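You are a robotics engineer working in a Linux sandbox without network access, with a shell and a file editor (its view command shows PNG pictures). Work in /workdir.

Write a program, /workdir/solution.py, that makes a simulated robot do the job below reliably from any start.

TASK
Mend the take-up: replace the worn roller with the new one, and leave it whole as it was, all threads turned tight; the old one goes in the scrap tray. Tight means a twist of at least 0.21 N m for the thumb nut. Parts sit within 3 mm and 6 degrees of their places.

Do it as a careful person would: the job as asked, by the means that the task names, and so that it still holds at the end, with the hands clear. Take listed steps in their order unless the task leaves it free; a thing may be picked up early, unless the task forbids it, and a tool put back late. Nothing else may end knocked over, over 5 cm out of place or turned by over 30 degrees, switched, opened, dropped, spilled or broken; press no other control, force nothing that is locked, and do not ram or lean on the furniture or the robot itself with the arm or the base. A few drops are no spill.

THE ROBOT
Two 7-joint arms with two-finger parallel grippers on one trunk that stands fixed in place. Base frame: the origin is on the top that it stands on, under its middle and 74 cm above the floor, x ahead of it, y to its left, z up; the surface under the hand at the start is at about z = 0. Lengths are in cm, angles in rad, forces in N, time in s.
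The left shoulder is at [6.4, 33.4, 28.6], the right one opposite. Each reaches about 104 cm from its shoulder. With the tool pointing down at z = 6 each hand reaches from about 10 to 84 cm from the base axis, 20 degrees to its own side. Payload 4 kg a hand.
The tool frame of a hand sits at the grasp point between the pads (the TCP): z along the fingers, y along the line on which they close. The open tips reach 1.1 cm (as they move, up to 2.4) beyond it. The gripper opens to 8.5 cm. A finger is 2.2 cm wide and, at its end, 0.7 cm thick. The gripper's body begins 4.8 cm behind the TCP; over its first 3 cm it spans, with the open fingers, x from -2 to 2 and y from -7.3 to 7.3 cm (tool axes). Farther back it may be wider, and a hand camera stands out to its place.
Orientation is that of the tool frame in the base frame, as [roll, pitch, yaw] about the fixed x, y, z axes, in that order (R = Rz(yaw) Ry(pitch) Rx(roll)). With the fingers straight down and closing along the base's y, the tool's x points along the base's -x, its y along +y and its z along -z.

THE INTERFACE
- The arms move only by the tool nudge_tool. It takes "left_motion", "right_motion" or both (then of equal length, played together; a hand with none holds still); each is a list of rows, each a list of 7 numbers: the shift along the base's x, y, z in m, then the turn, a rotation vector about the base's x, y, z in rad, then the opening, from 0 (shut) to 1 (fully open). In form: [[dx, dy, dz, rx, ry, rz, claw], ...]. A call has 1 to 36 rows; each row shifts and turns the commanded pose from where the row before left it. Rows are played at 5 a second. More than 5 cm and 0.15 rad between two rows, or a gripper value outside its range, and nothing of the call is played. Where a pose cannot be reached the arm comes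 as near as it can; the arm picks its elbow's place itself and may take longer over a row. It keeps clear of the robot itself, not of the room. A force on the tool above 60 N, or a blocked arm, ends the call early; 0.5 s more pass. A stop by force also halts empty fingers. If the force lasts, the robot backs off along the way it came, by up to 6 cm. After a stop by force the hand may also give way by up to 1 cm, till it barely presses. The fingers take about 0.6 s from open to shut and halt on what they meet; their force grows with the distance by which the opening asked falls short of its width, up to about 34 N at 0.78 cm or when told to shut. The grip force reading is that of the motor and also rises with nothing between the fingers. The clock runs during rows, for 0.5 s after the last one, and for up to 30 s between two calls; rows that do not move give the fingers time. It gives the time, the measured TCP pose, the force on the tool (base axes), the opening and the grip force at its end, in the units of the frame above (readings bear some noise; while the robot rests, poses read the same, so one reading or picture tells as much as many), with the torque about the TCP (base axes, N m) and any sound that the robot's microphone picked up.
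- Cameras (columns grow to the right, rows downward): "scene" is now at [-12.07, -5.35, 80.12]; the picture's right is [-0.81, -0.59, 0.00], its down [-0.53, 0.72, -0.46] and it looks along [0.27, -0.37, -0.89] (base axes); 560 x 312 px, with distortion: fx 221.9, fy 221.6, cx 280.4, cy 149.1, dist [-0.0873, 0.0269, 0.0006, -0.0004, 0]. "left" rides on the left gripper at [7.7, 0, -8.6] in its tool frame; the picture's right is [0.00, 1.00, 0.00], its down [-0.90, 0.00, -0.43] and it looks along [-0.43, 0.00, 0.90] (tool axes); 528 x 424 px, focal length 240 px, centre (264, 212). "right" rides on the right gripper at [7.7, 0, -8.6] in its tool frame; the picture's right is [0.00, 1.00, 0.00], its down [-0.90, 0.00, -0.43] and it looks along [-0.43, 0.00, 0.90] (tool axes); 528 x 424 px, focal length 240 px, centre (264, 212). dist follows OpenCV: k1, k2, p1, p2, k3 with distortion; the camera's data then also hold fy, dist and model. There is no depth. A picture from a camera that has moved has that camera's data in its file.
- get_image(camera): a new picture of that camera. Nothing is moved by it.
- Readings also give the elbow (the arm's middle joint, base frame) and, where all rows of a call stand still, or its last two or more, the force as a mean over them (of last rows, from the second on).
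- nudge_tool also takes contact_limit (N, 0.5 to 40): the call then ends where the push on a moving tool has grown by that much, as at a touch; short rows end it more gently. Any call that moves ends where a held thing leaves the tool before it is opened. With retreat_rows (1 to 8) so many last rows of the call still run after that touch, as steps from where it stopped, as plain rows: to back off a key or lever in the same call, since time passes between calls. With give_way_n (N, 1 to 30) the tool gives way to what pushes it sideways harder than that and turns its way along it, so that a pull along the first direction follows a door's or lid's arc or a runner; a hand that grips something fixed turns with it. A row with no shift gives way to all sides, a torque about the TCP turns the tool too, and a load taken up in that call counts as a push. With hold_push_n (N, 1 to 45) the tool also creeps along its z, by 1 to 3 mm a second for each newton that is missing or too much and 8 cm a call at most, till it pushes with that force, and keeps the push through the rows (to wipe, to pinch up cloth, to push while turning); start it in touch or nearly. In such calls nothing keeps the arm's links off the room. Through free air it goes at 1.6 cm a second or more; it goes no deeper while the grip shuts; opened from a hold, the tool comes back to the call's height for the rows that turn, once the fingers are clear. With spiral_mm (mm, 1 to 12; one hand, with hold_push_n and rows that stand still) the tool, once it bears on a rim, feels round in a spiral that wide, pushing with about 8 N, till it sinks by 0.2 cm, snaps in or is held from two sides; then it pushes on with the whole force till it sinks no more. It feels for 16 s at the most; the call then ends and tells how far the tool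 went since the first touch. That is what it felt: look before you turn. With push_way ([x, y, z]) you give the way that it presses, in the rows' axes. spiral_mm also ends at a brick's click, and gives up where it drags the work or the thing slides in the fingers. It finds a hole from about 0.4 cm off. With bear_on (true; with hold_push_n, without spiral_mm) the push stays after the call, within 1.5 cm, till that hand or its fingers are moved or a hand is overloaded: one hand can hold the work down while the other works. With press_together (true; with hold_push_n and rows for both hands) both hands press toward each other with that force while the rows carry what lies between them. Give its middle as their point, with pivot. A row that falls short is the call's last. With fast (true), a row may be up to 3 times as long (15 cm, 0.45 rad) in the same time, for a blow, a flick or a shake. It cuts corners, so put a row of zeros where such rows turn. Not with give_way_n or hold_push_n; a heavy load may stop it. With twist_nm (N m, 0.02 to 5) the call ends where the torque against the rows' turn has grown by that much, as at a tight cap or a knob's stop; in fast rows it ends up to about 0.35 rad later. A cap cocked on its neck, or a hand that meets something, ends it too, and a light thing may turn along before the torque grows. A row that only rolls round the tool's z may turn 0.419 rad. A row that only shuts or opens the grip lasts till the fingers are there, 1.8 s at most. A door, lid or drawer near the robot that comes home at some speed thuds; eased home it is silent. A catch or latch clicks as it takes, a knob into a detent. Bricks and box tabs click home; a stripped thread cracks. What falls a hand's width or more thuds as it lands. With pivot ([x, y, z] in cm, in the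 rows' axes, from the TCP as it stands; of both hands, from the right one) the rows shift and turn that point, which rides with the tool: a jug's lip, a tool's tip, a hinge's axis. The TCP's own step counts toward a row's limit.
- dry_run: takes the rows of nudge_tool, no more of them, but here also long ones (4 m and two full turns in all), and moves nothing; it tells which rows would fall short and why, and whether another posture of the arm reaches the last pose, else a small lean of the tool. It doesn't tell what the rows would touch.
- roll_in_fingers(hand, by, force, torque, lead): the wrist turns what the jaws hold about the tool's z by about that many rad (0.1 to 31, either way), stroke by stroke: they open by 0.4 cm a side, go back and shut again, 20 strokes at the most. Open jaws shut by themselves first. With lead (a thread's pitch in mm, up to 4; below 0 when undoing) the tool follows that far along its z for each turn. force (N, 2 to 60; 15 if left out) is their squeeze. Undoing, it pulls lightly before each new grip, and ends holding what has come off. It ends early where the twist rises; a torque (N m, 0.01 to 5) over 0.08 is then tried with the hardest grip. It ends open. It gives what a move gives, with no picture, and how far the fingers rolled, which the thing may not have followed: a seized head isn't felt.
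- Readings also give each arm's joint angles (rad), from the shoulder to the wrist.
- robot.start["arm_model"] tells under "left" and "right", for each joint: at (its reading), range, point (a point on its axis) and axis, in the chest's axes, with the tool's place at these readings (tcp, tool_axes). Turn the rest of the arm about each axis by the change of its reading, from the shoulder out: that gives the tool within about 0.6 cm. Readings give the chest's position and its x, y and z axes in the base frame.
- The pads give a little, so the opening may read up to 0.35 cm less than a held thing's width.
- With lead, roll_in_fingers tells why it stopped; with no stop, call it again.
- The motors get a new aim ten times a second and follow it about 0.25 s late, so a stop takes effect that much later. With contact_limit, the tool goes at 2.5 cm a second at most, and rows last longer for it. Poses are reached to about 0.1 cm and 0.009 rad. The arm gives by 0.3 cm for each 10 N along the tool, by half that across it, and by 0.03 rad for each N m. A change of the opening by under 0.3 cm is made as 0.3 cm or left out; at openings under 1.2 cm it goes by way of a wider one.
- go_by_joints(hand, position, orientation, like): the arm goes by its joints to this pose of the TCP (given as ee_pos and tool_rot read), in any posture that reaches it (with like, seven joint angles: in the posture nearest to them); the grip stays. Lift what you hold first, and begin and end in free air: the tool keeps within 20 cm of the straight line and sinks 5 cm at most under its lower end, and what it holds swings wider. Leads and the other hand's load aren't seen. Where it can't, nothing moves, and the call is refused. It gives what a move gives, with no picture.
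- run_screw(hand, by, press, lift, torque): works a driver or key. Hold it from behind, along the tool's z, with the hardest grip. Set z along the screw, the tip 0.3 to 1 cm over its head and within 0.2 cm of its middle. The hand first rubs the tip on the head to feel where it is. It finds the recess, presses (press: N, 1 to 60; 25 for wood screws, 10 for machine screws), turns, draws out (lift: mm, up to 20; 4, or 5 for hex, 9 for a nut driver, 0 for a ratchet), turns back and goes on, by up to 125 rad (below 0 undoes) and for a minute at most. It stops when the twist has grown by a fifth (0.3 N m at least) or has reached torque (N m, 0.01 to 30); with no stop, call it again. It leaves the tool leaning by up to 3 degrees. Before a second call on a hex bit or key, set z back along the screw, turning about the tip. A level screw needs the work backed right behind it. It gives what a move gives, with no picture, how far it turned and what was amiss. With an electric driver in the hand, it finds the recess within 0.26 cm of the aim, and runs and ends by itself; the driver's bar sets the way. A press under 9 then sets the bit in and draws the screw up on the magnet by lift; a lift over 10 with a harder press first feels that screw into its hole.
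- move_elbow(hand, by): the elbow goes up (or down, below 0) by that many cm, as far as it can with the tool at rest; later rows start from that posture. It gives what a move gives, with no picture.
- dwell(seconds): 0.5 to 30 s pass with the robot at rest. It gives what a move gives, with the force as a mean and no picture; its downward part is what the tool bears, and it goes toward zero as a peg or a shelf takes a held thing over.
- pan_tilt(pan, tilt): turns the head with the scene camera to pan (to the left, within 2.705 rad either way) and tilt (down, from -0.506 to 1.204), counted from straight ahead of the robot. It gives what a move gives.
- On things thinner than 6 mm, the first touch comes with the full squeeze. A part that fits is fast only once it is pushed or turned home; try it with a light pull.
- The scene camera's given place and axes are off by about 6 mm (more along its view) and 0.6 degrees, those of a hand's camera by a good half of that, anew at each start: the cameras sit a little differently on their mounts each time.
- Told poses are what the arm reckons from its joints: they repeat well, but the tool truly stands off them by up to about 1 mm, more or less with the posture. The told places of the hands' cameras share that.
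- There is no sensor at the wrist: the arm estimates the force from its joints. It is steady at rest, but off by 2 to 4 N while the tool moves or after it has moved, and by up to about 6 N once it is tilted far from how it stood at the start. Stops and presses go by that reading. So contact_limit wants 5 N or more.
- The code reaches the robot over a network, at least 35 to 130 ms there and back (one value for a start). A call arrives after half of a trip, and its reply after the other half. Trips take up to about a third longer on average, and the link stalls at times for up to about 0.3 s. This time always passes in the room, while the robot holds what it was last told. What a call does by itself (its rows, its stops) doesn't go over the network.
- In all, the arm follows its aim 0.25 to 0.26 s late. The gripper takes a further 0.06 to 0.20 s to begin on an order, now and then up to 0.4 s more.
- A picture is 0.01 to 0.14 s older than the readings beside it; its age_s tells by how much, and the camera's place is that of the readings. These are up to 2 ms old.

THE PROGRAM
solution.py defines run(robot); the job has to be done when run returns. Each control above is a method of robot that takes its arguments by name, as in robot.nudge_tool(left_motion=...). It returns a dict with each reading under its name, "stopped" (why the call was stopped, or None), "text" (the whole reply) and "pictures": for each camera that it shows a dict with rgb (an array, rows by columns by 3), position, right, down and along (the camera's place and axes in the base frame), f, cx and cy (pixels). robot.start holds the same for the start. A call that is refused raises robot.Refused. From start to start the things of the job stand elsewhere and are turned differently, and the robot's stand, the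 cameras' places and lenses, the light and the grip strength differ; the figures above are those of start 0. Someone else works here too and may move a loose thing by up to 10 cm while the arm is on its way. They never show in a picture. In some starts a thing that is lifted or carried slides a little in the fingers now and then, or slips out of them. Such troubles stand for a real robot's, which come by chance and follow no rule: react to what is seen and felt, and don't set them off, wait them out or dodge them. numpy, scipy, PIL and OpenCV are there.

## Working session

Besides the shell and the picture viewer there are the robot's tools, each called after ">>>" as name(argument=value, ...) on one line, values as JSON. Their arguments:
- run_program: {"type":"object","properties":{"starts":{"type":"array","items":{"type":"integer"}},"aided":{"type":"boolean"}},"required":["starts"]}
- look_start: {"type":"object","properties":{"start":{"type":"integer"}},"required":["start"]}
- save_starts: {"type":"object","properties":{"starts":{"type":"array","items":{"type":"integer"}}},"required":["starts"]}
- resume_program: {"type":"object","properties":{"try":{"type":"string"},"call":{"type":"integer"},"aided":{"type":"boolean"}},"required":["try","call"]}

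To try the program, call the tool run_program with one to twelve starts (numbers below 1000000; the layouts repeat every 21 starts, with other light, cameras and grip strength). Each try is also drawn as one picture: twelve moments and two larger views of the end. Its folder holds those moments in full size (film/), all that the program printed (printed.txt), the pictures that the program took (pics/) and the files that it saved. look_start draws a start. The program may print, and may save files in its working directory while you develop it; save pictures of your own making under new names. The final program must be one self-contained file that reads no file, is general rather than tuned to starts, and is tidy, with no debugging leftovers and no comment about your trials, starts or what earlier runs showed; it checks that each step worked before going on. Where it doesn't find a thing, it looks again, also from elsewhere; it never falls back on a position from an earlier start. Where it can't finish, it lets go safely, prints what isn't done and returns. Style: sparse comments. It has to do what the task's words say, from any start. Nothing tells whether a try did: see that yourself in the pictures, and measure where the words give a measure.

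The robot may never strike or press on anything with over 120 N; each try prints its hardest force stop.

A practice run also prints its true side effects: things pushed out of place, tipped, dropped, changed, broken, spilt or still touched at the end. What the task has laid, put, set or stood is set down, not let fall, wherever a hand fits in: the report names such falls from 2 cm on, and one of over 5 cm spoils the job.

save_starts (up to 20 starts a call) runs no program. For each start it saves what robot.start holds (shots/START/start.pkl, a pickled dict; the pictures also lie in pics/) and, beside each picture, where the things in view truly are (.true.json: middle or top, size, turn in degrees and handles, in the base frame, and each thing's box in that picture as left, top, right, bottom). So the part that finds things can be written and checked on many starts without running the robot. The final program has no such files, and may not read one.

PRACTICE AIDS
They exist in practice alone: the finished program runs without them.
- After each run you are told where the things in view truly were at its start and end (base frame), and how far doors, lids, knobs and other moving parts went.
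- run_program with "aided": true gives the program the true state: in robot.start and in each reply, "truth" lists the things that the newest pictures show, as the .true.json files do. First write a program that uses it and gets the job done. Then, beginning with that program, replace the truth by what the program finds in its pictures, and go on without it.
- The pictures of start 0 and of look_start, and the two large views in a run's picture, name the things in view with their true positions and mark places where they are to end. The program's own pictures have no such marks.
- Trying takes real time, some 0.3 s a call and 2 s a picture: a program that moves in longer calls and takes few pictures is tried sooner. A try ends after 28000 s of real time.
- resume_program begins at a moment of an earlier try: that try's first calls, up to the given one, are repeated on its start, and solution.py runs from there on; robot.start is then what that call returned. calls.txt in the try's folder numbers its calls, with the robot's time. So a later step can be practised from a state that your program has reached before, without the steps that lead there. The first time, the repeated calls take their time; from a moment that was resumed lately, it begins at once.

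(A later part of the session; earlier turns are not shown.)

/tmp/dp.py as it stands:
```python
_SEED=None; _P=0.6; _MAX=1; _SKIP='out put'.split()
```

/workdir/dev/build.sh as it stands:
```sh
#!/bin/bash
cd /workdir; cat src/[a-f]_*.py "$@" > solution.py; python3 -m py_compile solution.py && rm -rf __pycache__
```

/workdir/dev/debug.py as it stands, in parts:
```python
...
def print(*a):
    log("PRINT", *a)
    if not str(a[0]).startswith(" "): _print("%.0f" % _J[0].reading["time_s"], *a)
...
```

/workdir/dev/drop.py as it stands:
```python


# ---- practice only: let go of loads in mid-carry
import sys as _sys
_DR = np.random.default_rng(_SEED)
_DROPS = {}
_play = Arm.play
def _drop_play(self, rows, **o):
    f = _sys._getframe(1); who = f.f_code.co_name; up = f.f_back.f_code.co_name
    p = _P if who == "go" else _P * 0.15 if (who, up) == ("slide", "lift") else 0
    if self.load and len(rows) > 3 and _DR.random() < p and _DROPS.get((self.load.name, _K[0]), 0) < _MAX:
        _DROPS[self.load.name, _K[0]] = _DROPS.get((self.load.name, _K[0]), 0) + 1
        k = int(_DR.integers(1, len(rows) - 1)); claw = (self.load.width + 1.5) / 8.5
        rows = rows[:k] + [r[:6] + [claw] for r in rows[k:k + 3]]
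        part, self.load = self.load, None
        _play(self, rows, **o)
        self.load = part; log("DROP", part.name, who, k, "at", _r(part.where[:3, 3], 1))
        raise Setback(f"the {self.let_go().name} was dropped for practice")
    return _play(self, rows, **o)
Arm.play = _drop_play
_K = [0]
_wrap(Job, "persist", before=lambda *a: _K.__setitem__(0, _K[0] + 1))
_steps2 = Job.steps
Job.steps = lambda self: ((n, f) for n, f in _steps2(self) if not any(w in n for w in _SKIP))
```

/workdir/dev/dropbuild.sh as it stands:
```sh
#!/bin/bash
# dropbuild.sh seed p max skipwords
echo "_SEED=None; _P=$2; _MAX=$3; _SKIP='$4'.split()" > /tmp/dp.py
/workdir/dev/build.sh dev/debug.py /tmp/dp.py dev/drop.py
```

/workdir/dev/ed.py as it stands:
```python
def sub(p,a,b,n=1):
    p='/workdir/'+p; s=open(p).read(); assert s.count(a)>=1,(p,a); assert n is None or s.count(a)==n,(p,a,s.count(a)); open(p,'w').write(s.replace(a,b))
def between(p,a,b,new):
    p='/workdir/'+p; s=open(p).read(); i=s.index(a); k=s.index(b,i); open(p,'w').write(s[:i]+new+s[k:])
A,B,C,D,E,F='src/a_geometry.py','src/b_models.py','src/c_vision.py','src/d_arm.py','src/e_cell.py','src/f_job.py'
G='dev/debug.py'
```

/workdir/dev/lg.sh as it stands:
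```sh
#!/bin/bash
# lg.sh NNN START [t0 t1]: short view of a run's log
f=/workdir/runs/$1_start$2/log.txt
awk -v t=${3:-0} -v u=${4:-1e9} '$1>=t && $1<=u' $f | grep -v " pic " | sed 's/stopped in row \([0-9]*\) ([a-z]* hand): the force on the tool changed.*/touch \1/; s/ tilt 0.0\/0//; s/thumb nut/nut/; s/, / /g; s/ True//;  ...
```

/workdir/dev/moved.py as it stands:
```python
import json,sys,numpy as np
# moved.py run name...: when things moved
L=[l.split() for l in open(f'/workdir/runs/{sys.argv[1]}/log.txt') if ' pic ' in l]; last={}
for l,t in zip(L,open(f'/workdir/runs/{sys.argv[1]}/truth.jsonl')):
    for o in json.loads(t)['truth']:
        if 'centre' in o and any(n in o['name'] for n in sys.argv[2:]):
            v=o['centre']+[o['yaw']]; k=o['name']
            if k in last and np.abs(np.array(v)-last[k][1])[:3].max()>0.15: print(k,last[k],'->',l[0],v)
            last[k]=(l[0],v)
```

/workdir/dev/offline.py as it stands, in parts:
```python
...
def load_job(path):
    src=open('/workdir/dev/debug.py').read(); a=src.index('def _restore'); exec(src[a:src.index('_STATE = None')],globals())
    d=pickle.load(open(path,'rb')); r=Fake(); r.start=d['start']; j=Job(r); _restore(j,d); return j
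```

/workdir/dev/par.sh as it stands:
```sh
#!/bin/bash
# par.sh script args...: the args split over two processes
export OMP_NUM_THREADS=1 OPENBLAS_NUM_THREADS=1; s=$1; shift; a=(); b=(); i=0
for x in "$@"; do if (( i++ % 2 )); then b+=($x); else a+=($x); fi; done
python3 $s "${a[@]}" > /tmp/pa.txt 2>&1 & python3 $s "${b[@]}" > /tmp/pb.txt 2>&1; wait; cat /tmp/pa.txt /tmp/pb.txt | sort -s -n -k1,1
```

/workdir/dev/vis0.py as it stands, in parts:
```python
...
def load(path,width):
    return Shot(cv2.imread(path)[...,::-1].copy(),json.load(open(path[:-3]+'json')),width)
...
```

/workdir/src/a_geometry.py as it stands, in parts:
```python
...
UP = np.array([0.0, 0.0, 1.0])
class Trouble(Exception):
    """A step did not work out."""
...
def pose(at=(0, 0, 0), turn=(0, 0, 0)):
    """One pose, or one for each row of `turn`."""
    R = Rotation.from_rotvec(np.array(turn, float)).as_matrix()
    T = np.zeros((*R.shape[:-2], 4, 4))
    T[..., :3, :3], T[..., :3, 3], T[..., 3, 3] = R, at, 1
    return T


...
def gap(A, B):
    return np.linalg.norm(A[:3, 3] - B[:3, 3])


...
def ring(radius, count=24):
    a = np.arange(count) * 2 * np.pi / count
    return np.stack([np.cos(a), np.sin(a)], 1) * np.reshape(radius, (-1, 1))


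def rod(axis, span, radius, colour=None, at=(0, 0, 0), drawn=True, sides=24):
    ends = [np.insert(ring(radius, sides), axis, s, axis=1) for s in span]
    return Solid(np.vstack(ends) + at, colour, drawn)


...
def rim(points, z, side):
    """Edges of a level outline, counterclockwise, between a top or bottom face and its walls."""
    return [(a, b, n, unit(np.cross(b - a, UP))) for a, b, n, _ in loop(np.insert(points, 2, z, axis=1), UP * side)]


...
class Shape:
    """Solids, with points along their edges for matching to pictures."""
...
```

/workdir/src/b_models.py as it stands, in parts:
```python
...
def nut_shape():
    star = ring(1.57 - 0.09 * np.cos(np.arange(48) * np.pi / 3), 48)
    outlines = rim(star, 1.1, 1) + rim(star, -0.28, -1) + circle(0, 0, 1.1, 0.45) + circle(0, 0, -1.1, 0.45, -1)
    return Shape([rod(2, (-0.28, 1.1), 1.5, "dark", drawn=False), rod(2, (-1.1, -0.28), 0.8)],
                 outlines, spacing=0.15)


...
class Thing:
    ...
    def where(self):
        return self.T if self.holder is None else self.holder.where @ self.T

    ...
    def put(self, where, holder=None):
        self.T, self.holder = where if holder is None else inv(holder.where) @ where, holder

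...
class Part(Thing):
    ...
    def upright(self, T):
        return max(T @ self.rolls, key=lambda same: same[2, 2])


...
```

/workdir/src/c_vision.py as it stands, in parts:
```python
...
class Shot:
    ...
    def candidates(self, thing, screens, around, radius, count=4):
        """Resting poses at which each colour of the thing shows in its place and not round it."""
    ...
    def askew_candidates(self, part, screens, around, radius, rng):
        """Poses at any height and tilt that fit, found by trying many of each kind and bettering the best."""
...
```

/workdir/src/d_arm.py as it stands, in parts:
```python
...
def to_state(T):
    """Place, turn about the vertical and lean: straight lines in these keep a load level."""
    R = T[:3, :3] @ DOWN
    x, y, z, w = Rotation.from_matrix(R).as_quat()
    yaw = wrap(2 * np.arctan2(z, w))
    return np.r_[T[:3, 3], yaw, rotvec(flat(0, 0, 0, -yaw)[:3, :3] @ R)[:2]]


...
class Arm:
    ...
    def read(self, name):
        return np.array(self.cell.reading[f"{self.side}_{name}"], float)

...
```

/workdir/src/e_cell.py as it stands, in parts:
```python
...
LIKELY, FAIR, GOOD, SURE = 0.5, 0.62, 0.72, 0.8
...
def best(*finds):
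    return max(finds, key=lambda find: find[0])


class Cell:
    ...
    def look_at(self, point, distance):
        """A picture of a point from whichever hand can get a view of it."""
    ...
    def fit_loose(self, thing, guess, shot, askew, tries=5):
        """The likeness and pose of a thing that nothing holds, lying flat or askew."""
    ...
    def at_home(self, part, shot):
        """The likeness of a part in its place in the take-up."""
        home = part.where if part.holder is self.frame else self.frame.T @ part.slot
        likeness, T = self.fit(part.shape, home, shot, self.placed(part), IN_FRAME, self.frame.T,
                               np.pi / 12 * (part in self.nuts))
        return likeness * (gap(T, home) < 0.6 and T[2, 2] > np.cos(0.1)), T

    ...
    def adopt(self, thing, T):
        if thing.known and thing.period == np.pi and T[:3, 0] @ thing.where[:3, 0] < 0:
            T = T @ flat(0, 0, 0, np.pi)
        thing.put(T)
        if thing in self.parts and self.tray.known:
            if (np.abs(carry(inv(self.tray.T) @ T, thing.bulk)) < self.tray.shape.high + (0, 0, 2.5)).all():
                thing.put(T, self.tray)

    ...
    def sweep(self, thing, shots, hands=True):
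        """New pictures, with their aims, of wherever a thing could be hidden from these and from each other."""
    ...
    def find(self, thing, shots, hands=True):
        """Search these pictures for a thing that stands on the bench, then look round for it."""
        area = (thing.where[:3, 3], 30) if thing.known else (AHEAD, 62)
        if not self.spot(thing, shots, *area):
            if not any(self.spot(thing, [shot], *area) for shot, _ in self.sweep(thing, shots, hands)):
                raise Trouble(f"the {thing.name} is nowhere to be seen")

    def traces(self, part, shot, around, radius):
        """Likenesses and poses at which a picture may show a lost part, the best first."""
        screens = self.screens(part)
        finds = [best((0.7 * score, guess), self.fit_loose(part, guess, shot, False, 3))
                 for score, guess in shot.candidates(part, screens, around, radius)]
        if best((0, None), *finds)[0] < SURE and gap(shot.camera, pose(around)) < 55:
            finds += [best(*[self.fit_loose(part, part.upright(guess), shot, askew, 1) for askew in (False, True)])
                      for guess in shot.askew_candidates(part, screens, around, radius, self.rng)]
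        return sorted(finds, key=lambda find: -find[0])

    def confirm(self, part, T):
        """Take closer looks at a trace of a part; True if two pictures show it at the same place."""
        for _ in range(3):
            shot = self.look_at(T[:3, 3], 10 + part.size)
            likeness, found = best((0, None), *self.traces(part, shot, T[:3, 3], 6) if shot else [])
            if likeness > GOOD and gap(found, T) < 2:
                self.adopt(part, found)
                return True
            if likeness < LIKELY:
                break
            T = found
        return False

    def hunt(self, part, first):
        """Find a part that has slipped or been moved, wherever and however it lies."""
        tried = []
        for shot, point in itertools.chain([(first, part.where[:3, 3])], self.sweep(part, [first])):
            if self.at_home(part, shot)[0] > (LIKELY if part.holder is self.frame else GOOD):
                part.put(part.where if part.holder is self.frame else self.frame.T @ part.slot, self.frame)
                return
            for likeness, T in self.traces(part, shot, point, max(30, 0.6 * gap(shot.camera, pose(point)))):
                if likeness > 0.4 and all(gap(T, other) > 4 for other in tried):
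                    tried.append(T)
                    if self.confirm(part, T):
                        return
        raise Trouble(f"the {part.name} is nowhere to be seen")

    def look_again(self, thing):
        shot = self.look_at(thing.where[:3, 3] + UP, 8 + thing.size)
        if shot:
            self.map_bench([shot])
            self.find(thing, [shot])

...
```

View /tmp/m.png

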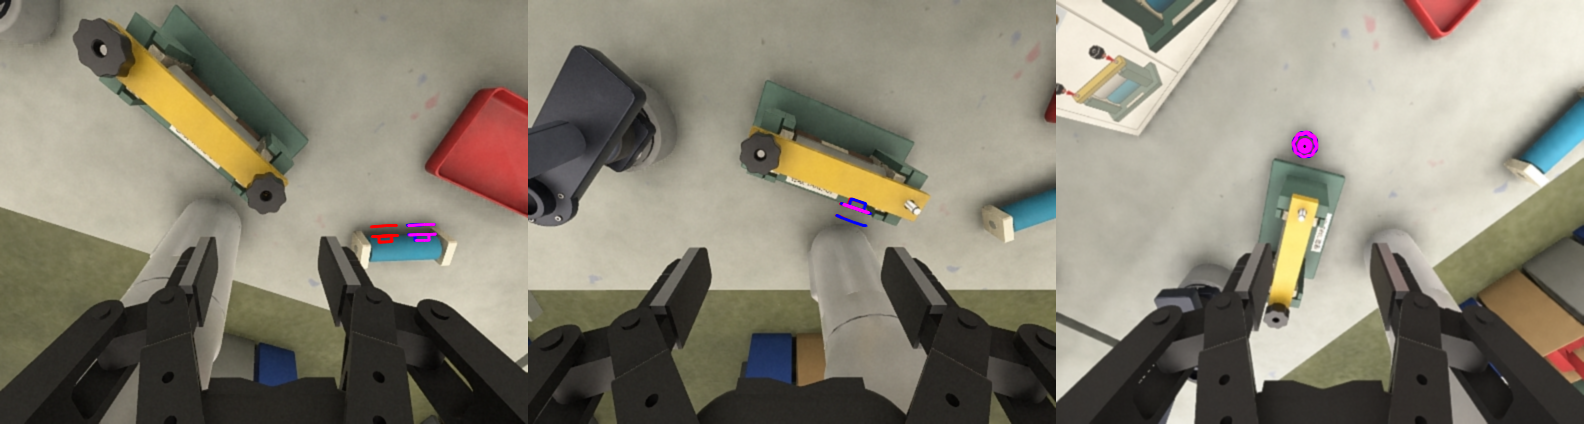

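```bash
cd /workdir; python3 - <<'P'
exec(open('dev/ed.py').read())
sub(B,'''    return Shape([rod(2, (-0.28, 1.1), 1.5, "dark", drawn=False),''','''    walls = rim(ring(1.6, 16), 1.1, 1)
    outlines += 2 * [(a, a - 1.38 * UP, n, m) for (a, _, _, n), (*_, m) in zip(walls[1:] + walls, walls)]
    return Shape([rod(2, (-0.28, 1.1), 1.5, "dark", drawn=False),''')
between(E,"    def traces(self","    def look_again",'''    def traces(self, part, shot, around, radius):
        """Likenesses and poses at which a picture may show a lost part, the best first."""
        screens = self.screens(part)
        finds = [best((0.6 * score, guess), self.fit_loose(part, guess, shot, False, 3))
                 for score, guess in shot.candidates(part, screens, around, radius)]
        if gap(shot.camera, pose(around)) < 55:
            finds += [best(*[self.fit_loose(part, part.upright(guess), shot, askew, 1) for askew in (False, True)])
                      for guess in shot.askew_candidates(part, screens, around, radius, self.rng)]
        return sorted(finds, key=lambda find: -find[0])

    def confirm(self, part, likeness, T):
        """Take closer looks at a trace of a part; True if two pictures show it lying the same way."""
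        for _ in range(4):
            shot, before, last = self.look_at(T[:3, 3], 10 + part.size), likeness, T
            likeness, T = best((0, None), *self.traces(part, shot, T[:3, 3], 6) if shot else [])
            if likeness < LIKELY:
                break
            if min(likeness, before) > FAIR and likeness + before > 2 * GOOD:
                if gap(T, last) < 2 and abs(T[:3, 2] @ last[:3, 2] - 1) < 0.15:
                    self.adopt(part, T)
                    return True
        return False

    def hunt(self, part, first):
        """Find a part that has slipped or been moved, wherever and however it lies."""
        tried = []
        for shot, point in itertools.chain([(first, part.where[:3, 3])], self.sweep(part, [first])):
            if self.at_home(part, shot)[0] > (LIKELY if part.holder is self.frame else GOOD):
                part.put(part.where if part.holder is self.frame else self.frame.T @ part.slot, self.frame)
                return
            for likeness, T in self.traces(part, shot, point, max(30, 0.6 * gap(shot.camera, pose(point)))):
                if likeness > 0.33 and all(gap(T, other) > 4 for other in tried):
                    tried.append(T)
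                    if self.confirm(part, likeness, T):
                        return
                    if len(tried) % 3 == 0:
                        break
        raise Trouble(f"the {part.name} is nowhere to be seen")

''')
P
dev/par.sh dev/t_spot.py 030_start3 030_start5 029_start2 029_start3 029_start5 | sort -s -k1,1 | cut -c5-
```

```text
start2 194.2 first  [ 19.8 -23.1   1.6] 90 | ok ['0.81 [ 0.1  0.  -0.1] 90', '0.60 [ 0.2 -0.1  0.1] 47'] | false ['0.23 [ 27. -18.   1.]'] v ['0.81/0.34', '-1.00/0.08']
start3 183.3 first  [ 25.4 -19.4   1.1] 180 | ok ['0.81 [-0.1  0.1  0. ] 180', '0.67 [-1.7  0.1  0.9] 75'] | false ['0.65 [ 23. -17.   2.]'] v ['0.16/0.29', '0.98/0.25']
start5 224.7 first  [ 30.8 -35.3   1.1] 180 | ok ['0.82 [0.1 0.2 0.4] 179', '0.80 [0.2 0.3 0. ] 0'] | false ['0.43 [ 4. -5.  2.]'] v ['0.72/0.37', '1.00/0.14']
start3 337.0 second [-11.5 -22.9   1.1] 180 | ok ['0.92 [-0.1  0.2  0. ] 180', '0.78 [-0.1  0.3  0. ] 0'] | false ['0.23 [  5. -16.   1.]'] v ['0.37/0.29', '0.00/0.01']
start3 345.7 second [-11.5 -22.9   1.1] 180 | ok ['0.89 [-0.2  0.   0. ] 180', '0.77 [-0.2  0.4  0. ] 0'] | false ['0.22 [  5. -16.   1.]'] v ['0.56/0.36', '0.00/0.01']
start3 353.8 second [-11.5 -22.9   1.1] 180 | ok ['0.89 [-0.2  0.2  0. ] 180', '0.79 [0.  0.5 0. ] 0'] | false ['0.23 [  6. -13.   1.]'] v ['0.64/0.37', '-1.00/0.05']
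start3 369.1 second [-11.5 -22.9   1.1] 180 | ok ['0.87 [-0.2  0.2  0. ] 180', '0.79 [0.  0.3 0. ] 0'] | false ['0.64 [-25.  12.   2.]'] v ['0.68/0.18', '0.99/0.26']
start5 223.1 first  [ 17.6 -26.5  13.2] 0 | ok ['0.82 [0.2 0.1 0.2] 1', '0.62 [ 0.1 -0.2  0.5] 61'] | false ['0.69 [ 35. -44.   2.]'] v ['0.71/0.26', '0.77/0.26']
start5 229.9 first  [ 17.6 -26.5  13.2] 0 | ok ['0.84 [-0.8  0.1 -1.2] 25', '0.63 [-0.4  0.  -0.3] 155'] | false ['0.55 [ 12. -10.  15.]'] v ['0.88/0.19', '0.83/0.18']
start5 234.3 first  [ 17.6 -26.5  13.2] 0 | ok ['0.83 [ 0.2 -0.   0.1] 1', '0.65 [-1.1 -0.1 -0.6] 50'] | false ['0.64 [ 29. -42.   2.]'] v ['0.87/0.26', '0.86/0.29']
start5 411.4 second [ -0.5 -17.2   1.4] 49 | ok ['0.79 [0.1 0.1 0.1] 50', '0.67 [ 0.  -0.2 -0.3] 0'] | false ['0.23 [  3. -23.   1.]'] v ['0.95/0.29', '-1.00/0.05']
start5 611.8 first  [17.7 41.4  1.6] 90 | ok [] | false ['0.64 [ 31. -43.   4.]'] v ['0.86/0.25']
start5 621.7 first  [17.7 41.4  1.6] 90 | ok [] | false ['0.65 [ 12. -28.   3.]'] v ['0.91/0.24']
```

```bash
cd /workdir; python3 - <<'P'
exec(open('dev/ed.py').read())
sub(E,"abs(T[:3, 2] @ last[:3, 2] - 1) < 0.15:","((T @ part.rolls)[:, :3, 2] @ last[:3, 2]).max() > 0.85:")
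s=open('dev/drop.py').read()
s=s.replace('p = _P if who == "go" else _P * 0.15','p = _P if who == "go" else _P * 0.03')
open('dev/drop.py','w').write(s)
P
dev/dropbuild.sh 1 0.7 1 "out put"
```

```text
(no output)
```

>>> run_program(starts=[3,9,19], aided=true)

```text
start 3: the program ran to its end; ended at 688 s after 251 calls; force stops 0; side effects: none; picture: runs/031_start3/film.png
truly, at the start (base frame, cm): take-up frame middle [12.5, -17.0, 6.5], turned -17.0 degrees; new roller middle [25.0, -54.7, 2.1], turned -37.0 degrees; steel roller middle [12.5, -17.0, 7.9], turned -17.0 degrees; bridge bar middle [12.5, -17.0, 10.7], turned -17.0 degrees; thumb nut middle [5.3, -14.7, 12.4], turned -17.0 degrees; thumb nut middle [19.7, -19.2, 12.4], turned -17.0 degrees; worn roller middle [12.5, -17.0, 3.7], turned -17.0 degrees; scrap tray top [47.2, -39.0, 0.4], turned -45.0 degrees; take-up leaflet middle [48.5, -5.9, 13.3], turned -50.0 degrees; scrap tray middle [47.2, -39.0, 1.4], turned -45.0 degrees
truly, at the end (base frame, cm): take-up frame middle [12.5, -17.0, 6.5], turned -17.0 degrees; new roller middle [25.0, -54.7, 2.1], turned -37.0 degrees; steel roller middle [12.5, -17.0, 7.9], turned -17.0 degrees; bridge bar middle [12.5, -17.0, 10.7], turned -17.0 degrees; thumb nut middle [0.2, -18.3, 1.6], turned -104.0 degrees; thumb nut middle [29.4, -22.5, 1.1], turned 9.0 degrees; worn roller middle [12.5, -17.0, 3.7], turned -17.0 degrees; scrap tray top [47.2, -39.0, 0.4], turned -45.0 degrees; take-up leaflet middle [48.5, -5.9, 13.3], turned -50.0 degrees
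182 Trying again: the first thumb nut was dropped for practice.
312 Trying again: the second thumb nut was dropped for practice.
643 Trying again: the second thumb nut is not where it was.
670 Stopped: no arm can take the second thumb nut where it has to go. Not done: screw the second thumb nut on tight; screw the first thumb nut on tight.

start 9: the program ran to its end; ended at 773 s after 372 calls; force stops 1, the hardest at 63 N; side effects: none; picture: runs/031_start9/film.png
truly, at the start (base frame, cm): take-up frame middle [14.8, -18.3, 6.5], turned -35.0 degrees; new roller middle [29.5, -49.3, 2.1], turned -33.0 degrees; steel roller middle [14.8, -18.3, 7.9], turned -35.0 degrees; bridge bar middle [14.8, -18.3, 10.7], turned -35.0 degrees; thumb nut middle [8.7, -14.0, 12.4], turned -35.0 degrees; thumb nut middle [20.9, -22.7, 12.4], turned -35.0 degrees; scrap tray top [47.2, -39.0, 0.4], turned -45.0 degrees; take-up leaflet middle [43.3, -7.5, 13.3], turned -38.0 degrees; scrap tray middle [47.2, -39.0, 1.4], turned -45.0 degrees
truly, at the end (base frame, cm): take-up frame middle [35.7, -12.3, 6.5], turned -34.0 degrees; new roller middle [29.5, -49.3, 2.1], turned -33.0 degrees; steel roller middle [35.8, -12.3, 7.9], turned -34.0 degrees; bridge bar middle [36.8, -9.6, 9.9], turned -11.0 degrees; thumb nut middle [34.2, -19.9, 1.6], turned -119.0 degrees; worn roller middle [35.7, -12.3, 3.7], turned -34.0 degrees; scrap tray top [47.2, -39.0, 0.4], turned -45.0 degrees; take-up leaflet middle [49.1, -0.7, 13.3], turned -44.0 degrees
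186 Trying again: the first thumb nut was dropped for practice.
432 Trying again: the second thumb nut was dropped for practice.
476 Trying again: the second thumb nut was dropped for practice.
570 Trying again: the right arm cannot bring the second thumb nut to its place.
623 Trying again: the left arm was stopped on its way.
655 Trying again: the fingers met something on their way to the second thumb nut.
713 Trying again: the fingers met something on their way to the second thumb nut.
722 Trying again: the fingers met something on their way to the second thumb nut.
733 Trying again: the fingers met something on their way to the second thumb nut.
744 Trying again: the fingers met something on their way to the second thumb nut.
755 Trying again: the fingers met something on their way to the second thumb nut.
766 Trying again: the fingers met something on their way to the second thumb nut.
766 Stopped: too much went wrong with the second thumb nut. Not done: screw the second thumb nut on tight; screw the first thumb nut on tight.

start 19: the program ran to its end; ended at 985 s after 506 calls; force stops 0; side effects: none; picture: runs/031_start19/film.png
truly, at the start (base frame, cm): take-up frame middle [14.5, 13.8, 6.5], turned -75.0 degrees; new roller middle [3.0, -13.9, 2.1], turned -78.0 degrees; steel roller middle [14.5, 13.8, 7.9], turned -75.0 degrees; bridge bar middle [14.5, 13.8, 10.7], turned -75.0 degrees; thumb nut middle [12.5, 21.1, 12.4], turned -75.0 degrees; thumb nut middle [16.4, 6.6, 12.4], turned -75.0 degrees; worn roller middle [14.5, 13.8, 3.7], turned -75.0 degrees; scrap tray top [25.8, -31.0, 0.4], turned -90.0 degrees; take-up leaflet middle [49.3, -1.0, 13.3], turned -87.0 degrees
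truly, at the end (base frame, cm): take-up frame middle [14.5, 13.9, 6.5], turned -76.0 degrees; new roller middle [3.0, -13.9, 2.1], turned -78.0 degrees; steel roller middle [14.5, 13.9, 7.9], turned -76.0 degrees; bridge bar middle [14.5, 13.9, 10.7], turned -76.0 degrees; thumb nut middle [12.7, 21.2, 12.4], turned 88.0 degrees; thumb nut middle [16.3, 6.6, 12.4], turned -21.0 degrees; worn roller middle [14.5, 13.9, 3.7], turned -76.0 degrees; scrap tray top [25.8, -31.0, 0.4], turned -90.0 degrees; take-up leaflet middle [49.3, -1.0, 13.3], turned -87.0 degrees
179 Trying again: the first thumb nut was dropped for practice.
598 Trying again: the first thumb nut was dropped for practice.
696 Trying again: the right arm cannot bring the first thumb nut to its place.
713 Trying again: the first thumb nut did not stay where it was put.
980 The take-up is mended.
```

```bash
cd /workdir; dev/lg.sh 031 9 425 660 | grep -v " track take"; python3 dev/moved.py 031_start9 frame leaflet
```

```text
 431.9 DROP second nut go 30 at [-0.6 -19.2 29.5]
 431.9 TROUBLE call 169 the second nut was dropped for practice
 431.9 PRINT Trying again: the second nut was dropped for practice.
 436.0  track second nut L0.95 at [-0.3 -19.7 1.1] err [-0.01 -0.14 0.0] yaw -3.7 
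 436.0  traces ['0.95 [-0.0 -20.0 1.0] 1.0' '0.95 [-0.0 -20.0 1.0] 1.0' '0.95 [-0.0 -20.0 1.0] 1.0']
 445.7  traces ['0.87 [-0.0 -20.0 1.0] 1.0' '0.87 [-0.0 -20.0 1.0] 1.0' '0.87 [-0.0 -20.0 1.0] 1.0']
 445.7  HUNT second nut at [-0.4 -19.7 1.1] err [-0.11 -0.13 0.0] yaw 0.7  
 445.7 STEP 9 screw the second nut on tight call 178
 445.7 PLAN call 178 second nut left tilt 0.0 to [8.7 -14.1 13.3] take-up 
 458.0  track second nut L0.88 at [-0.4 -19.8 1.1] err [-0.11 -0.15 0.0] yaw 0.4 
 462.2  track second nut L0.83 at [-0.4 -19.7 1.1] err [-0.1 -0.14 0.0] yaw 0.3 
 469.4  lift 3.21 35.7
 476.1 DROP second nut go 28 at [8.7 -14.1 15.5]
 476.1 TROUBLE call 192 the second nut was dropped for practice
 476.1 PRINT Trying again: the second nut was dropped for practice.
 480.0  track second nut False L0.00 at [8.7 -14.1 15.5] err [-16.97 -6.76 13.87] yaw -22.0 tilt 0.0/90 
 480.0  traces ['0.86 [21.0 3.0 2.0] -0.0' '0.85 [26.0 -8.0 2.0] -0.0' '0.85 [26.0 -8.0 2.0] -0.0']
 490.7  traces ['0.90 [20.0 3.0 1.0] -0.0' '0.90 [20.0 3.0 1.0] 0.0' '0.90 [20.0 3.0 1.0] 0.0']
 490.7  HUNT second nut at [20.5 3.3 1.5] err [-0.12 -0.26 -0.11] yaw -0.6 tilt 90.0/90  
 490.7 PLAN call 201 second nut left tilt 22.0 to [-14.0 -14.0 1.5] None 1
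 507.6  track second nut L0.82 at [20.7 3.3 1.5] err [0.06 -0.26 -0.1] yaw -2.3 tilt 90.0/90 
 512.7  track second nut L0.80 at [20.5 3.4 1.5] err [-0.06 -0.18 -0.1] yaw -2.1 tilt 90.0/90 
 520.8  lift 3.09 35.6
 529.7  track second nut L0.84 at [-14.0 -14.1 3.7] err [-0.16 -0.02 -0.02] yaw -2.6 tilt 90.0/90 rel [-0.3 0.06 2.55]
 531.1 call 222 touch 10
 533.7  lower [-0.02 0.03 0.09] [0.8 0.0 2.6]
 538.5  track second nut L0.87 at [-13.5 -14.0 1.5] err [-0.13 -0.08 -0.1] yaw -0.9 tilt 90.0/90 
 538.5 PLAN call 226 second nut right tilt 55.0 to [2.0 20.0 1.1] None 1
 557.9  track second nut L0.89 at [-13.1 -13.3 1.5] err [0.25 0.58 -0.1] yaw 1.1 tilt 90.0/90 
 563.2  track second nut L0.95 at [-13.1 -13.4 1.5] err [0.29 0.54 -0.1] yaw 0.3 tilt 90.0/90 
 569.9  lift 3.15 35.5
 569.9 dry short: row 6 (row 6: the arm would meet the other arm; short by 2.2 cm and 0.07 rad; another posture of the arm reache
 569.9 dry short: row 8 (row 8: the arm would meet the robot's body; short by 5.7 cm and 0.279 rad; another posture of the arm re
 569.9  go right False [3.0 20.0 5.0] off 38.26 elbow [-29.0 -40.0 51.0]
 569.9 TROUBLE call 243 the right arm cannot bring the second nut to its place
 569.9 PRINT Trying again: the right arm cannot bring the second nut to its place.
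 579.5  track second nut L0.88 at [-5.8 -18.2 3.5] err [0.42 0.31 -0.28] yaw 12.1 tilt 88.6/90 rel [-0.03 -0.25 2.04]
 580.9 call 249 touch 10
 583.6  lower [0.09 0.0 -0.12] [-3.4 0.4 1.9]
 587.5  track second nut L0.87 at [-6.0 -17.6 1.1] err [0.6 0.61 -0.46] yaw 6.3 tilt 79.5/90 
 587.5 PLAN call 253 second nut left tilt 18.0 to [34.0 -20.0 1.5] None 1
 604.0  track second nut L0.54 at [-6.8 -18.1 1.5] err [-0.15 0.15 -0.11] yaw 5.1 tilt 90.0/90 
 609.2  track second nut L0.82 at [-6.7 -18.2 1.5] err [-0.13 -0.05 -0.11] yaw -1.0 tilt 90.0/90 
 617.5  lift 3.21 35.9
 617.5 call 271 stopped in row 23 (left hand): the force on the tool passed its limit at 63 N (the readings are []
 622.6 TROUBLE call 271 the left arm was stopped on its way
 622.6 PRINT Trying again: the left arm was stopped on its way.
 629.6  go left [32.0 -20.0 6.0] off 0.51 elbow [28.0 8.0 55.0]
 630.7  track second nut L0.87 at [32.2 -19.6 3.7] err [-0.06 -0.1 0.06] yaw -1.7 tilt 89.3/90 rel [-0.32 -0.09 2.11]
 632.9 call 277 touch 9
 635.4  lower [0.21 0.17 0.05] [1.1 2.0 1.0]
 636.5 call 279  []
 638.7  track second nut L0.82 at [32.2 -19.4 1.5] err [0.03 -0.14 -0.11] yaw 0.3 tilt 90.0/90 
 638.7 PLAN call 281 second nut left tilt 22.0 to [34.0 -46.0 1.5] None 1
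 649.8  go left [32.0 -16.0 11.0] off 0.52 elbow [16.0 10.0 62.0]
 651.0  track second nut L0.86 at [32.2 -19.5 1.5] err [-0.03 -0.22 -0.11] yaw 0.5 tilt 90.0/90 
 653.2 call 289 touch 2
 655.1 TROUBLE call 290 the fingers met something on their way to the second nut
 655.1 PRINT Trying again: the fingers met something on their way to the second nut.
 656.1  track second nut L0.85 at [32.2 -19.5 1.5] err [-0.02 -0.22 -0.11] yaw 0.5 tilt 90.0/90 
 656.1 PLAN call 292 second nut left tilt 0.0 to [34.0 -20.0 1.5] None 1
take-up frame ('609.2', [14.8, -18.3, 6.5, -35.0]) -> 630.7 [35.7, -12.3, 6.5, -34.0]
take-up leaflet ('587.5', [43.3, -7.5, 13.3, -38.0]) -> 630.7 [49.1, -0.7, 13.3, -44.0]
```

```bash
cd /workdir; grep -E "^ *(27[0-2]) " runs/031_start9/calls.txt | cut -c1-400; ls runs/031_start9; python3 - <<'P'
exec(open('/workdir/dev/offline.py').read())
j=load_job('runs/031_start9/trouble271.pkl'); np.set_printoptions(precision=2,suppress=True)
a=j.arms[0]; print(to_state(a.tool), j.frame.T[:3,3], a.load.T, a.read('elbow'),a.read('joint angles'), j.reading['text'][:900])
P
```

```text
270 617.6 s dry_run
271 622.6 s nudge_tool
272 622.9 s dry_run
calls.txt
film
film.png
log.txt
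pics
printed.txt
solution.py
state0.pkl
state1.pkl
state2.pkl
state9.pkl
trouble169.pkl
trouble192.pkl
trouble243.pkl
trouble271.pkl
trouble290.pkl
trouble323.pkl
trouble332.pkl
trouble341.pkl
trouble350.pkl
trouble359.pkl
trouble368.pkl
trouble64.pkl
truth.jsonl
[ 32.26 -19.94  12.39  -0.19  -0.96  -0.09] [ 14.75 -18.48  -0.  ] [[ 0.21 -0.02  0.98 -0.29]
 [-0.15  0.99  0.05  0.  ]
 [-0.97 -0.16  0.2   2.18]
 [ 0.    0.    0.    1.  ]] [28.4  14.82 59.3 ] [ 0.7   0.76 -0.09  2.03 -1.98  0.73  1.29] time_s: 622.6
left_ee_pos: [32.26, -19.94, 12.39]
left_tool_rot: [2.176, -0.075, -0.15]
left_contact_force: [-5.0, -13.4, 4.0]
left_wrist_torque: [0.42, -0.05, 0.42]
left_gripper_width: 3.21
left_gripper_force: 35.1
left_joint angles: [0.702, 0.756, -0.086, 2.028, -1.976, 0.73, 1.288]
left_elbow: [28.4, 14.82, 59.3]
right_ee_pos: [48.78, -66.3, 37.95]
right_tool_rot: [-3.136, 0.0, -0.527]
right_contact_force: [-1.6, -0.2, -0.5]
right_wrist_torque: [0.22, -0.18, -0.16]
right_gripper_width: 4.77
right_gripper_force: 0.0
right_joint angles: [2.016, -0.792, 1.855, 0.846, 0.799, 1.892, -0.262]
right_elbow: [19.99, -59.08, 58.6]
left joints allow a turn about the tool's z of: [1.92, -5.76]
chest position: [0.01, 0.0, 28.59]
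chest axes: [[1.0, 0.0, 0.0], [0.0, 1.0, 0.0], [0.0, 0.0, 1.0]]
head pan, tilt: [-0.426, 1.11]
stops so far: 1, the hardest at 63 N
stopped in row 23 (left hand): the force
```

```bash
cd /workdir; dev/lg.sh 031 3 310 680 | grep -v " track take" | cut -c1-150 | head -70
```

```text
 312.2 DROP second nut go 26 at [-1.6 -17.3 23.6]
 312.2 TROUBLE call 113 the second nut was dropped for practice
 312.2 PRINT Trying again: the second nut was dropped for practice.
 316.3  track second nut False L0.22 at [-1.6 -17.3 23.6] err [-1.84 0.95 21.96] yaw -13.1 tilt 0.3/90 
 316.3  traces ['0.86 [-0.0 -18.0 3.0] 0.1' '0.83 [-0.0 -18.0 3.0] 0.1' '0.83 [-0.0 -18.0 2.0] 0.1']
 328.4  traces ['0.64 [29.0 -23.0 3.0] -1.0' '0.63 [29.0 -23.0 2.0] -1.0' '0.63 [29.0 -23.0 3.0] -1.0']
 337.4  traces ['0.52 [29.0 -23.0 3.0] -0.9' '0.32 [29.0 -22.0 1.0] 1.0' '0.00 [29.0 -22.0 1.0] 1.0']
 346.5  traces ['0.61 [29.0 -23.0 2.0] -1.0' '0.61 [29.0 -23.0 2.0] -1.0' '0.61 [29.0 -23.0 2.0] -1.0']
 355.5  traces ['0.62 [29.0 -23.0 2.0] -1.0' '0.62 [29.0 -23.0 2.0] -1.0' '0.54 [29.0 -23.0 2.0] -0.9']
 365.1  traces ['0.66 [3.0 -4.0 3.0] -0.4' '0.58 [3.0 -3.0 2.0] -0.4' '0.55 [4.0 -3.0 1.0] 0.4']
 374.8  traces ['0.60 [3.0 -3.0 1.0] 1.0' '0.57 [3.0 -4.0 2.0] 0.2' '0.56 [4.0 -4.0 2.0] 0.2']
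 383.9  traces ['0.81 [-31.0 -18.0 1.0] -0.0' '0.79 [-32.0 -18.0 1.0] 0.0' '0.70 [-27.0 12.0 2.0] 0.6']
 394.7  traces ['0.68 [-21.0 18.0 1.0] 0.8' '0.68 [-20.0 19.0 1.0] 0.7' '0.66 [-21.0 17.0 1.0] 0.7']
 399.7  go left False [-21.0 26.0 13.0] off 13.36 elbow [-1.0 23.0 69.0]
 405.3  traces ['0.66 [-21.0 20.0 1.0] 0.7' '0.61 [-24.0 16.0 1.0] 0.7' '0.60 [-23.0 17.0 1.0] 0.7']
 410.2  go left False [-21.0 28.0 12.0] off 12.85 elbow [-0.0 25.0 69.0]
 434.6  traces ['0.61 [-23.0 17.0 1.0] 0.6' '0.61 [-22.0 18.0 1.0] 0.6' '0.60 [-21.0 19.0 1.0] 0.6']
 443.0  traces ['0.53 [-28.0 11.0 2.0] 0.2' '0.52 [-28.0 11.0 2.0] 0.3' '0.44 [-28.0 11.0 2.0] -0.0']
 449.2  traces ['0.64 [31.0 0.0 1.0] 1.0' '0.62 [0.0 -17.0 1.0] 1.0' '0.61 [-0.0 -18.0 1.0] 1.0']
 459.5  traces ['0.47 [32.0 2.0 5.0] -0.2' '0.47 [32.0 1.0 4.0] -0.2' '0.46 [32.0 1.0 4.0] -0.2']
 468.2  traces ['0.46 [29.0 6.0 4.0] -0.3' '0.45 [31.0 4.0 5.0] -0.1' '0.44 [31.0 4.0 8.0] -0.1']
 475.7  traces ['0.72 [-36.0 72.0 1.0] 1.0' '0.70 [-5.0 35.0 1.0] 1.0' '0.59 [-38.0 41.0 1.0] 1.0']
 482.3  go left False [-35.0 74.0 15.0] off 114.70 elbow [19.0 11.0 62.0]
 482.3  go left False [-35.0 72.0 15.0] off 113.42 elbow [19.0 11.0 62.0]
 482.3  go left False [-35.0 73.0 15.0] off 114.01 elbow [19.0 11.0 62.0]
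 482.3  go left False [-37.0 74.0 15.0] off 116.42 elbow [19.0 11.0 62.0]
 503.5  traces ['0.70 [-7.0 33.0 1.0] 1.0' '0.64 [-46.0 43.0 1.0] 1.0' '0.63 [-6.0 34.0 1.0] 1.0']
 504.9  go left False [-11.0 36.0 14.0] off 73.76 elbow [19.0 11.0 62.0]
 504.9  go left False [-9.0 38.0 14.0] off 73.10 elbow [19.0 11.0 62.0]
 504.9  go left False [-8.0 34.0 15.0] off 70.09 elbow [19.0 11.0 62.0]
 504.9  go left False [-9.0 37.0 14.0] off 72.96 elbow [19.0 11.0 62.0]
 523.1  go left False [-42.0 47.0 14.0] off 104.26 elbow [19.0 11.0 62.0]
 523.1  go left False [-50.0 47.0 14.0] off 110.67 elbow [19.0 11.0 62.0]
 523.1  go left False [-41.0 45.0 14.0] off 102.44 elbow [19.0 11.0 62.0]
 523.1  go left False [-48.0 48.0 14.0] off 109.73 elbow [19.0 11.0 62.0]
 539.0  go left False [-32.0 44.0 15.0] off 94.20 elbow [19.0 11.0 62.0]
 539.0  go left False [-33.0 46.0 15.0] off 96.09 elbow [19.0 11.0 62.0]
 539.0  go left False [-39.0 47.0 15.0] off 101.57 elbow [19.0 11.0 62.0]
 539.0  go left False [-40.0 46.0 14.0] off 102.56 elbow [19.0 11.0 62.0]
 561.3  traces ['0.78 [-0.0 -18.0 1.0] 1.0' '0.67 [0.0 -15.0 1.0] 1.0' '0.58 [39.0 -29.0 1.0] 1.0']
 566.8  traces ['0.49 [30.0 -23.0 3.0] 0.6' '0.47 [30.0 -23.0 3.0] -0.1' '0.47 [30.0 -23.0 3.0] -0.8']
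 581.5  traces ['0.79 [0.0 -18.0 2.0] -0.0' '0.72 [0.0 -18.0 1.0] -0.0' '0.71 [12.0 -57.0 2.0] 0.0']
 600.8  traces ['0.29 [19.0 -51.0 5.0] 0.0' '0.28 [19.0 -51.0 5.0] 0.0' '0.23 [19.0 -52.0 4.0] 0.0']
 618.7  traces ['0.75 [-27.0 -21.0 1.0] -0.0' '0.75 [-27.0 -21.0 1.0] -0.0' '0.74 [-27.0 -21.0 2.0] 0.0']
 625.3  traces ['0.71 [-25.0 -21.0 1.0] 0.0' '0.71 [-25.0 -21.0 1.0] -0.0' '0.71 [-25.0 -21.0 1.0] -0.0']
 625.3  HUNT second nut at [-24.9 -21.5 1.5] err [-25.14 -3.17 -0.11] yaw -11.8 tilt 90.0/90  
 625.3 STEP 9 screw the second nut on tight call 232
 625.3 DRAG call 232 second nut right tilt 34.0 [-24.5 -23.5 5.4] [-4.2 -4.2 0.0]
 643.1  track second nut False L0.00 at [-24.9 -21.5 1.5] err [-25.14 -3.17 -0.11] yaw -11.8 tilt 90.0/90 
 643.1 TROUBLE call 238 the second nut is not where it was
 643.1 PRINT Trying again: the second nut is not where it was.
 644.7  track second nut False L0.01 at [-24.9 -21.5 1.5] err [-25.14 -3.17 -0.11] yaw -11.8 tilt 90.0/90 
 644.7  traces ['0.64 [-1.0 -18.0 2.0] -0.1' '0.61 [-39.0 -1.0 1.0] 0.8' '0.57 [-39.0 -1.0 1.0] 0.8']
 670.0  traces ['0.85 [0.0 -18.0 1.0] -0.0' '0.84 [0.0 -18.0 1.0] -0.0' '0.84 [0.0 -18.0 1.0] -0.0']
 670.0  HUNT second nut at [0.1 -18.1 1.5] err [-0.06 0.18 -0.11] yaw 0.3 tilt 90.0/90  
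 670.0 TROUBLE call 246 no arm can take the second nut where it has to go
 670.0 PRINT Stopped: no arm can take the second nut where it has to go. Not done: screw the second thumb nut on tight; screw the first thumb nut on t
```

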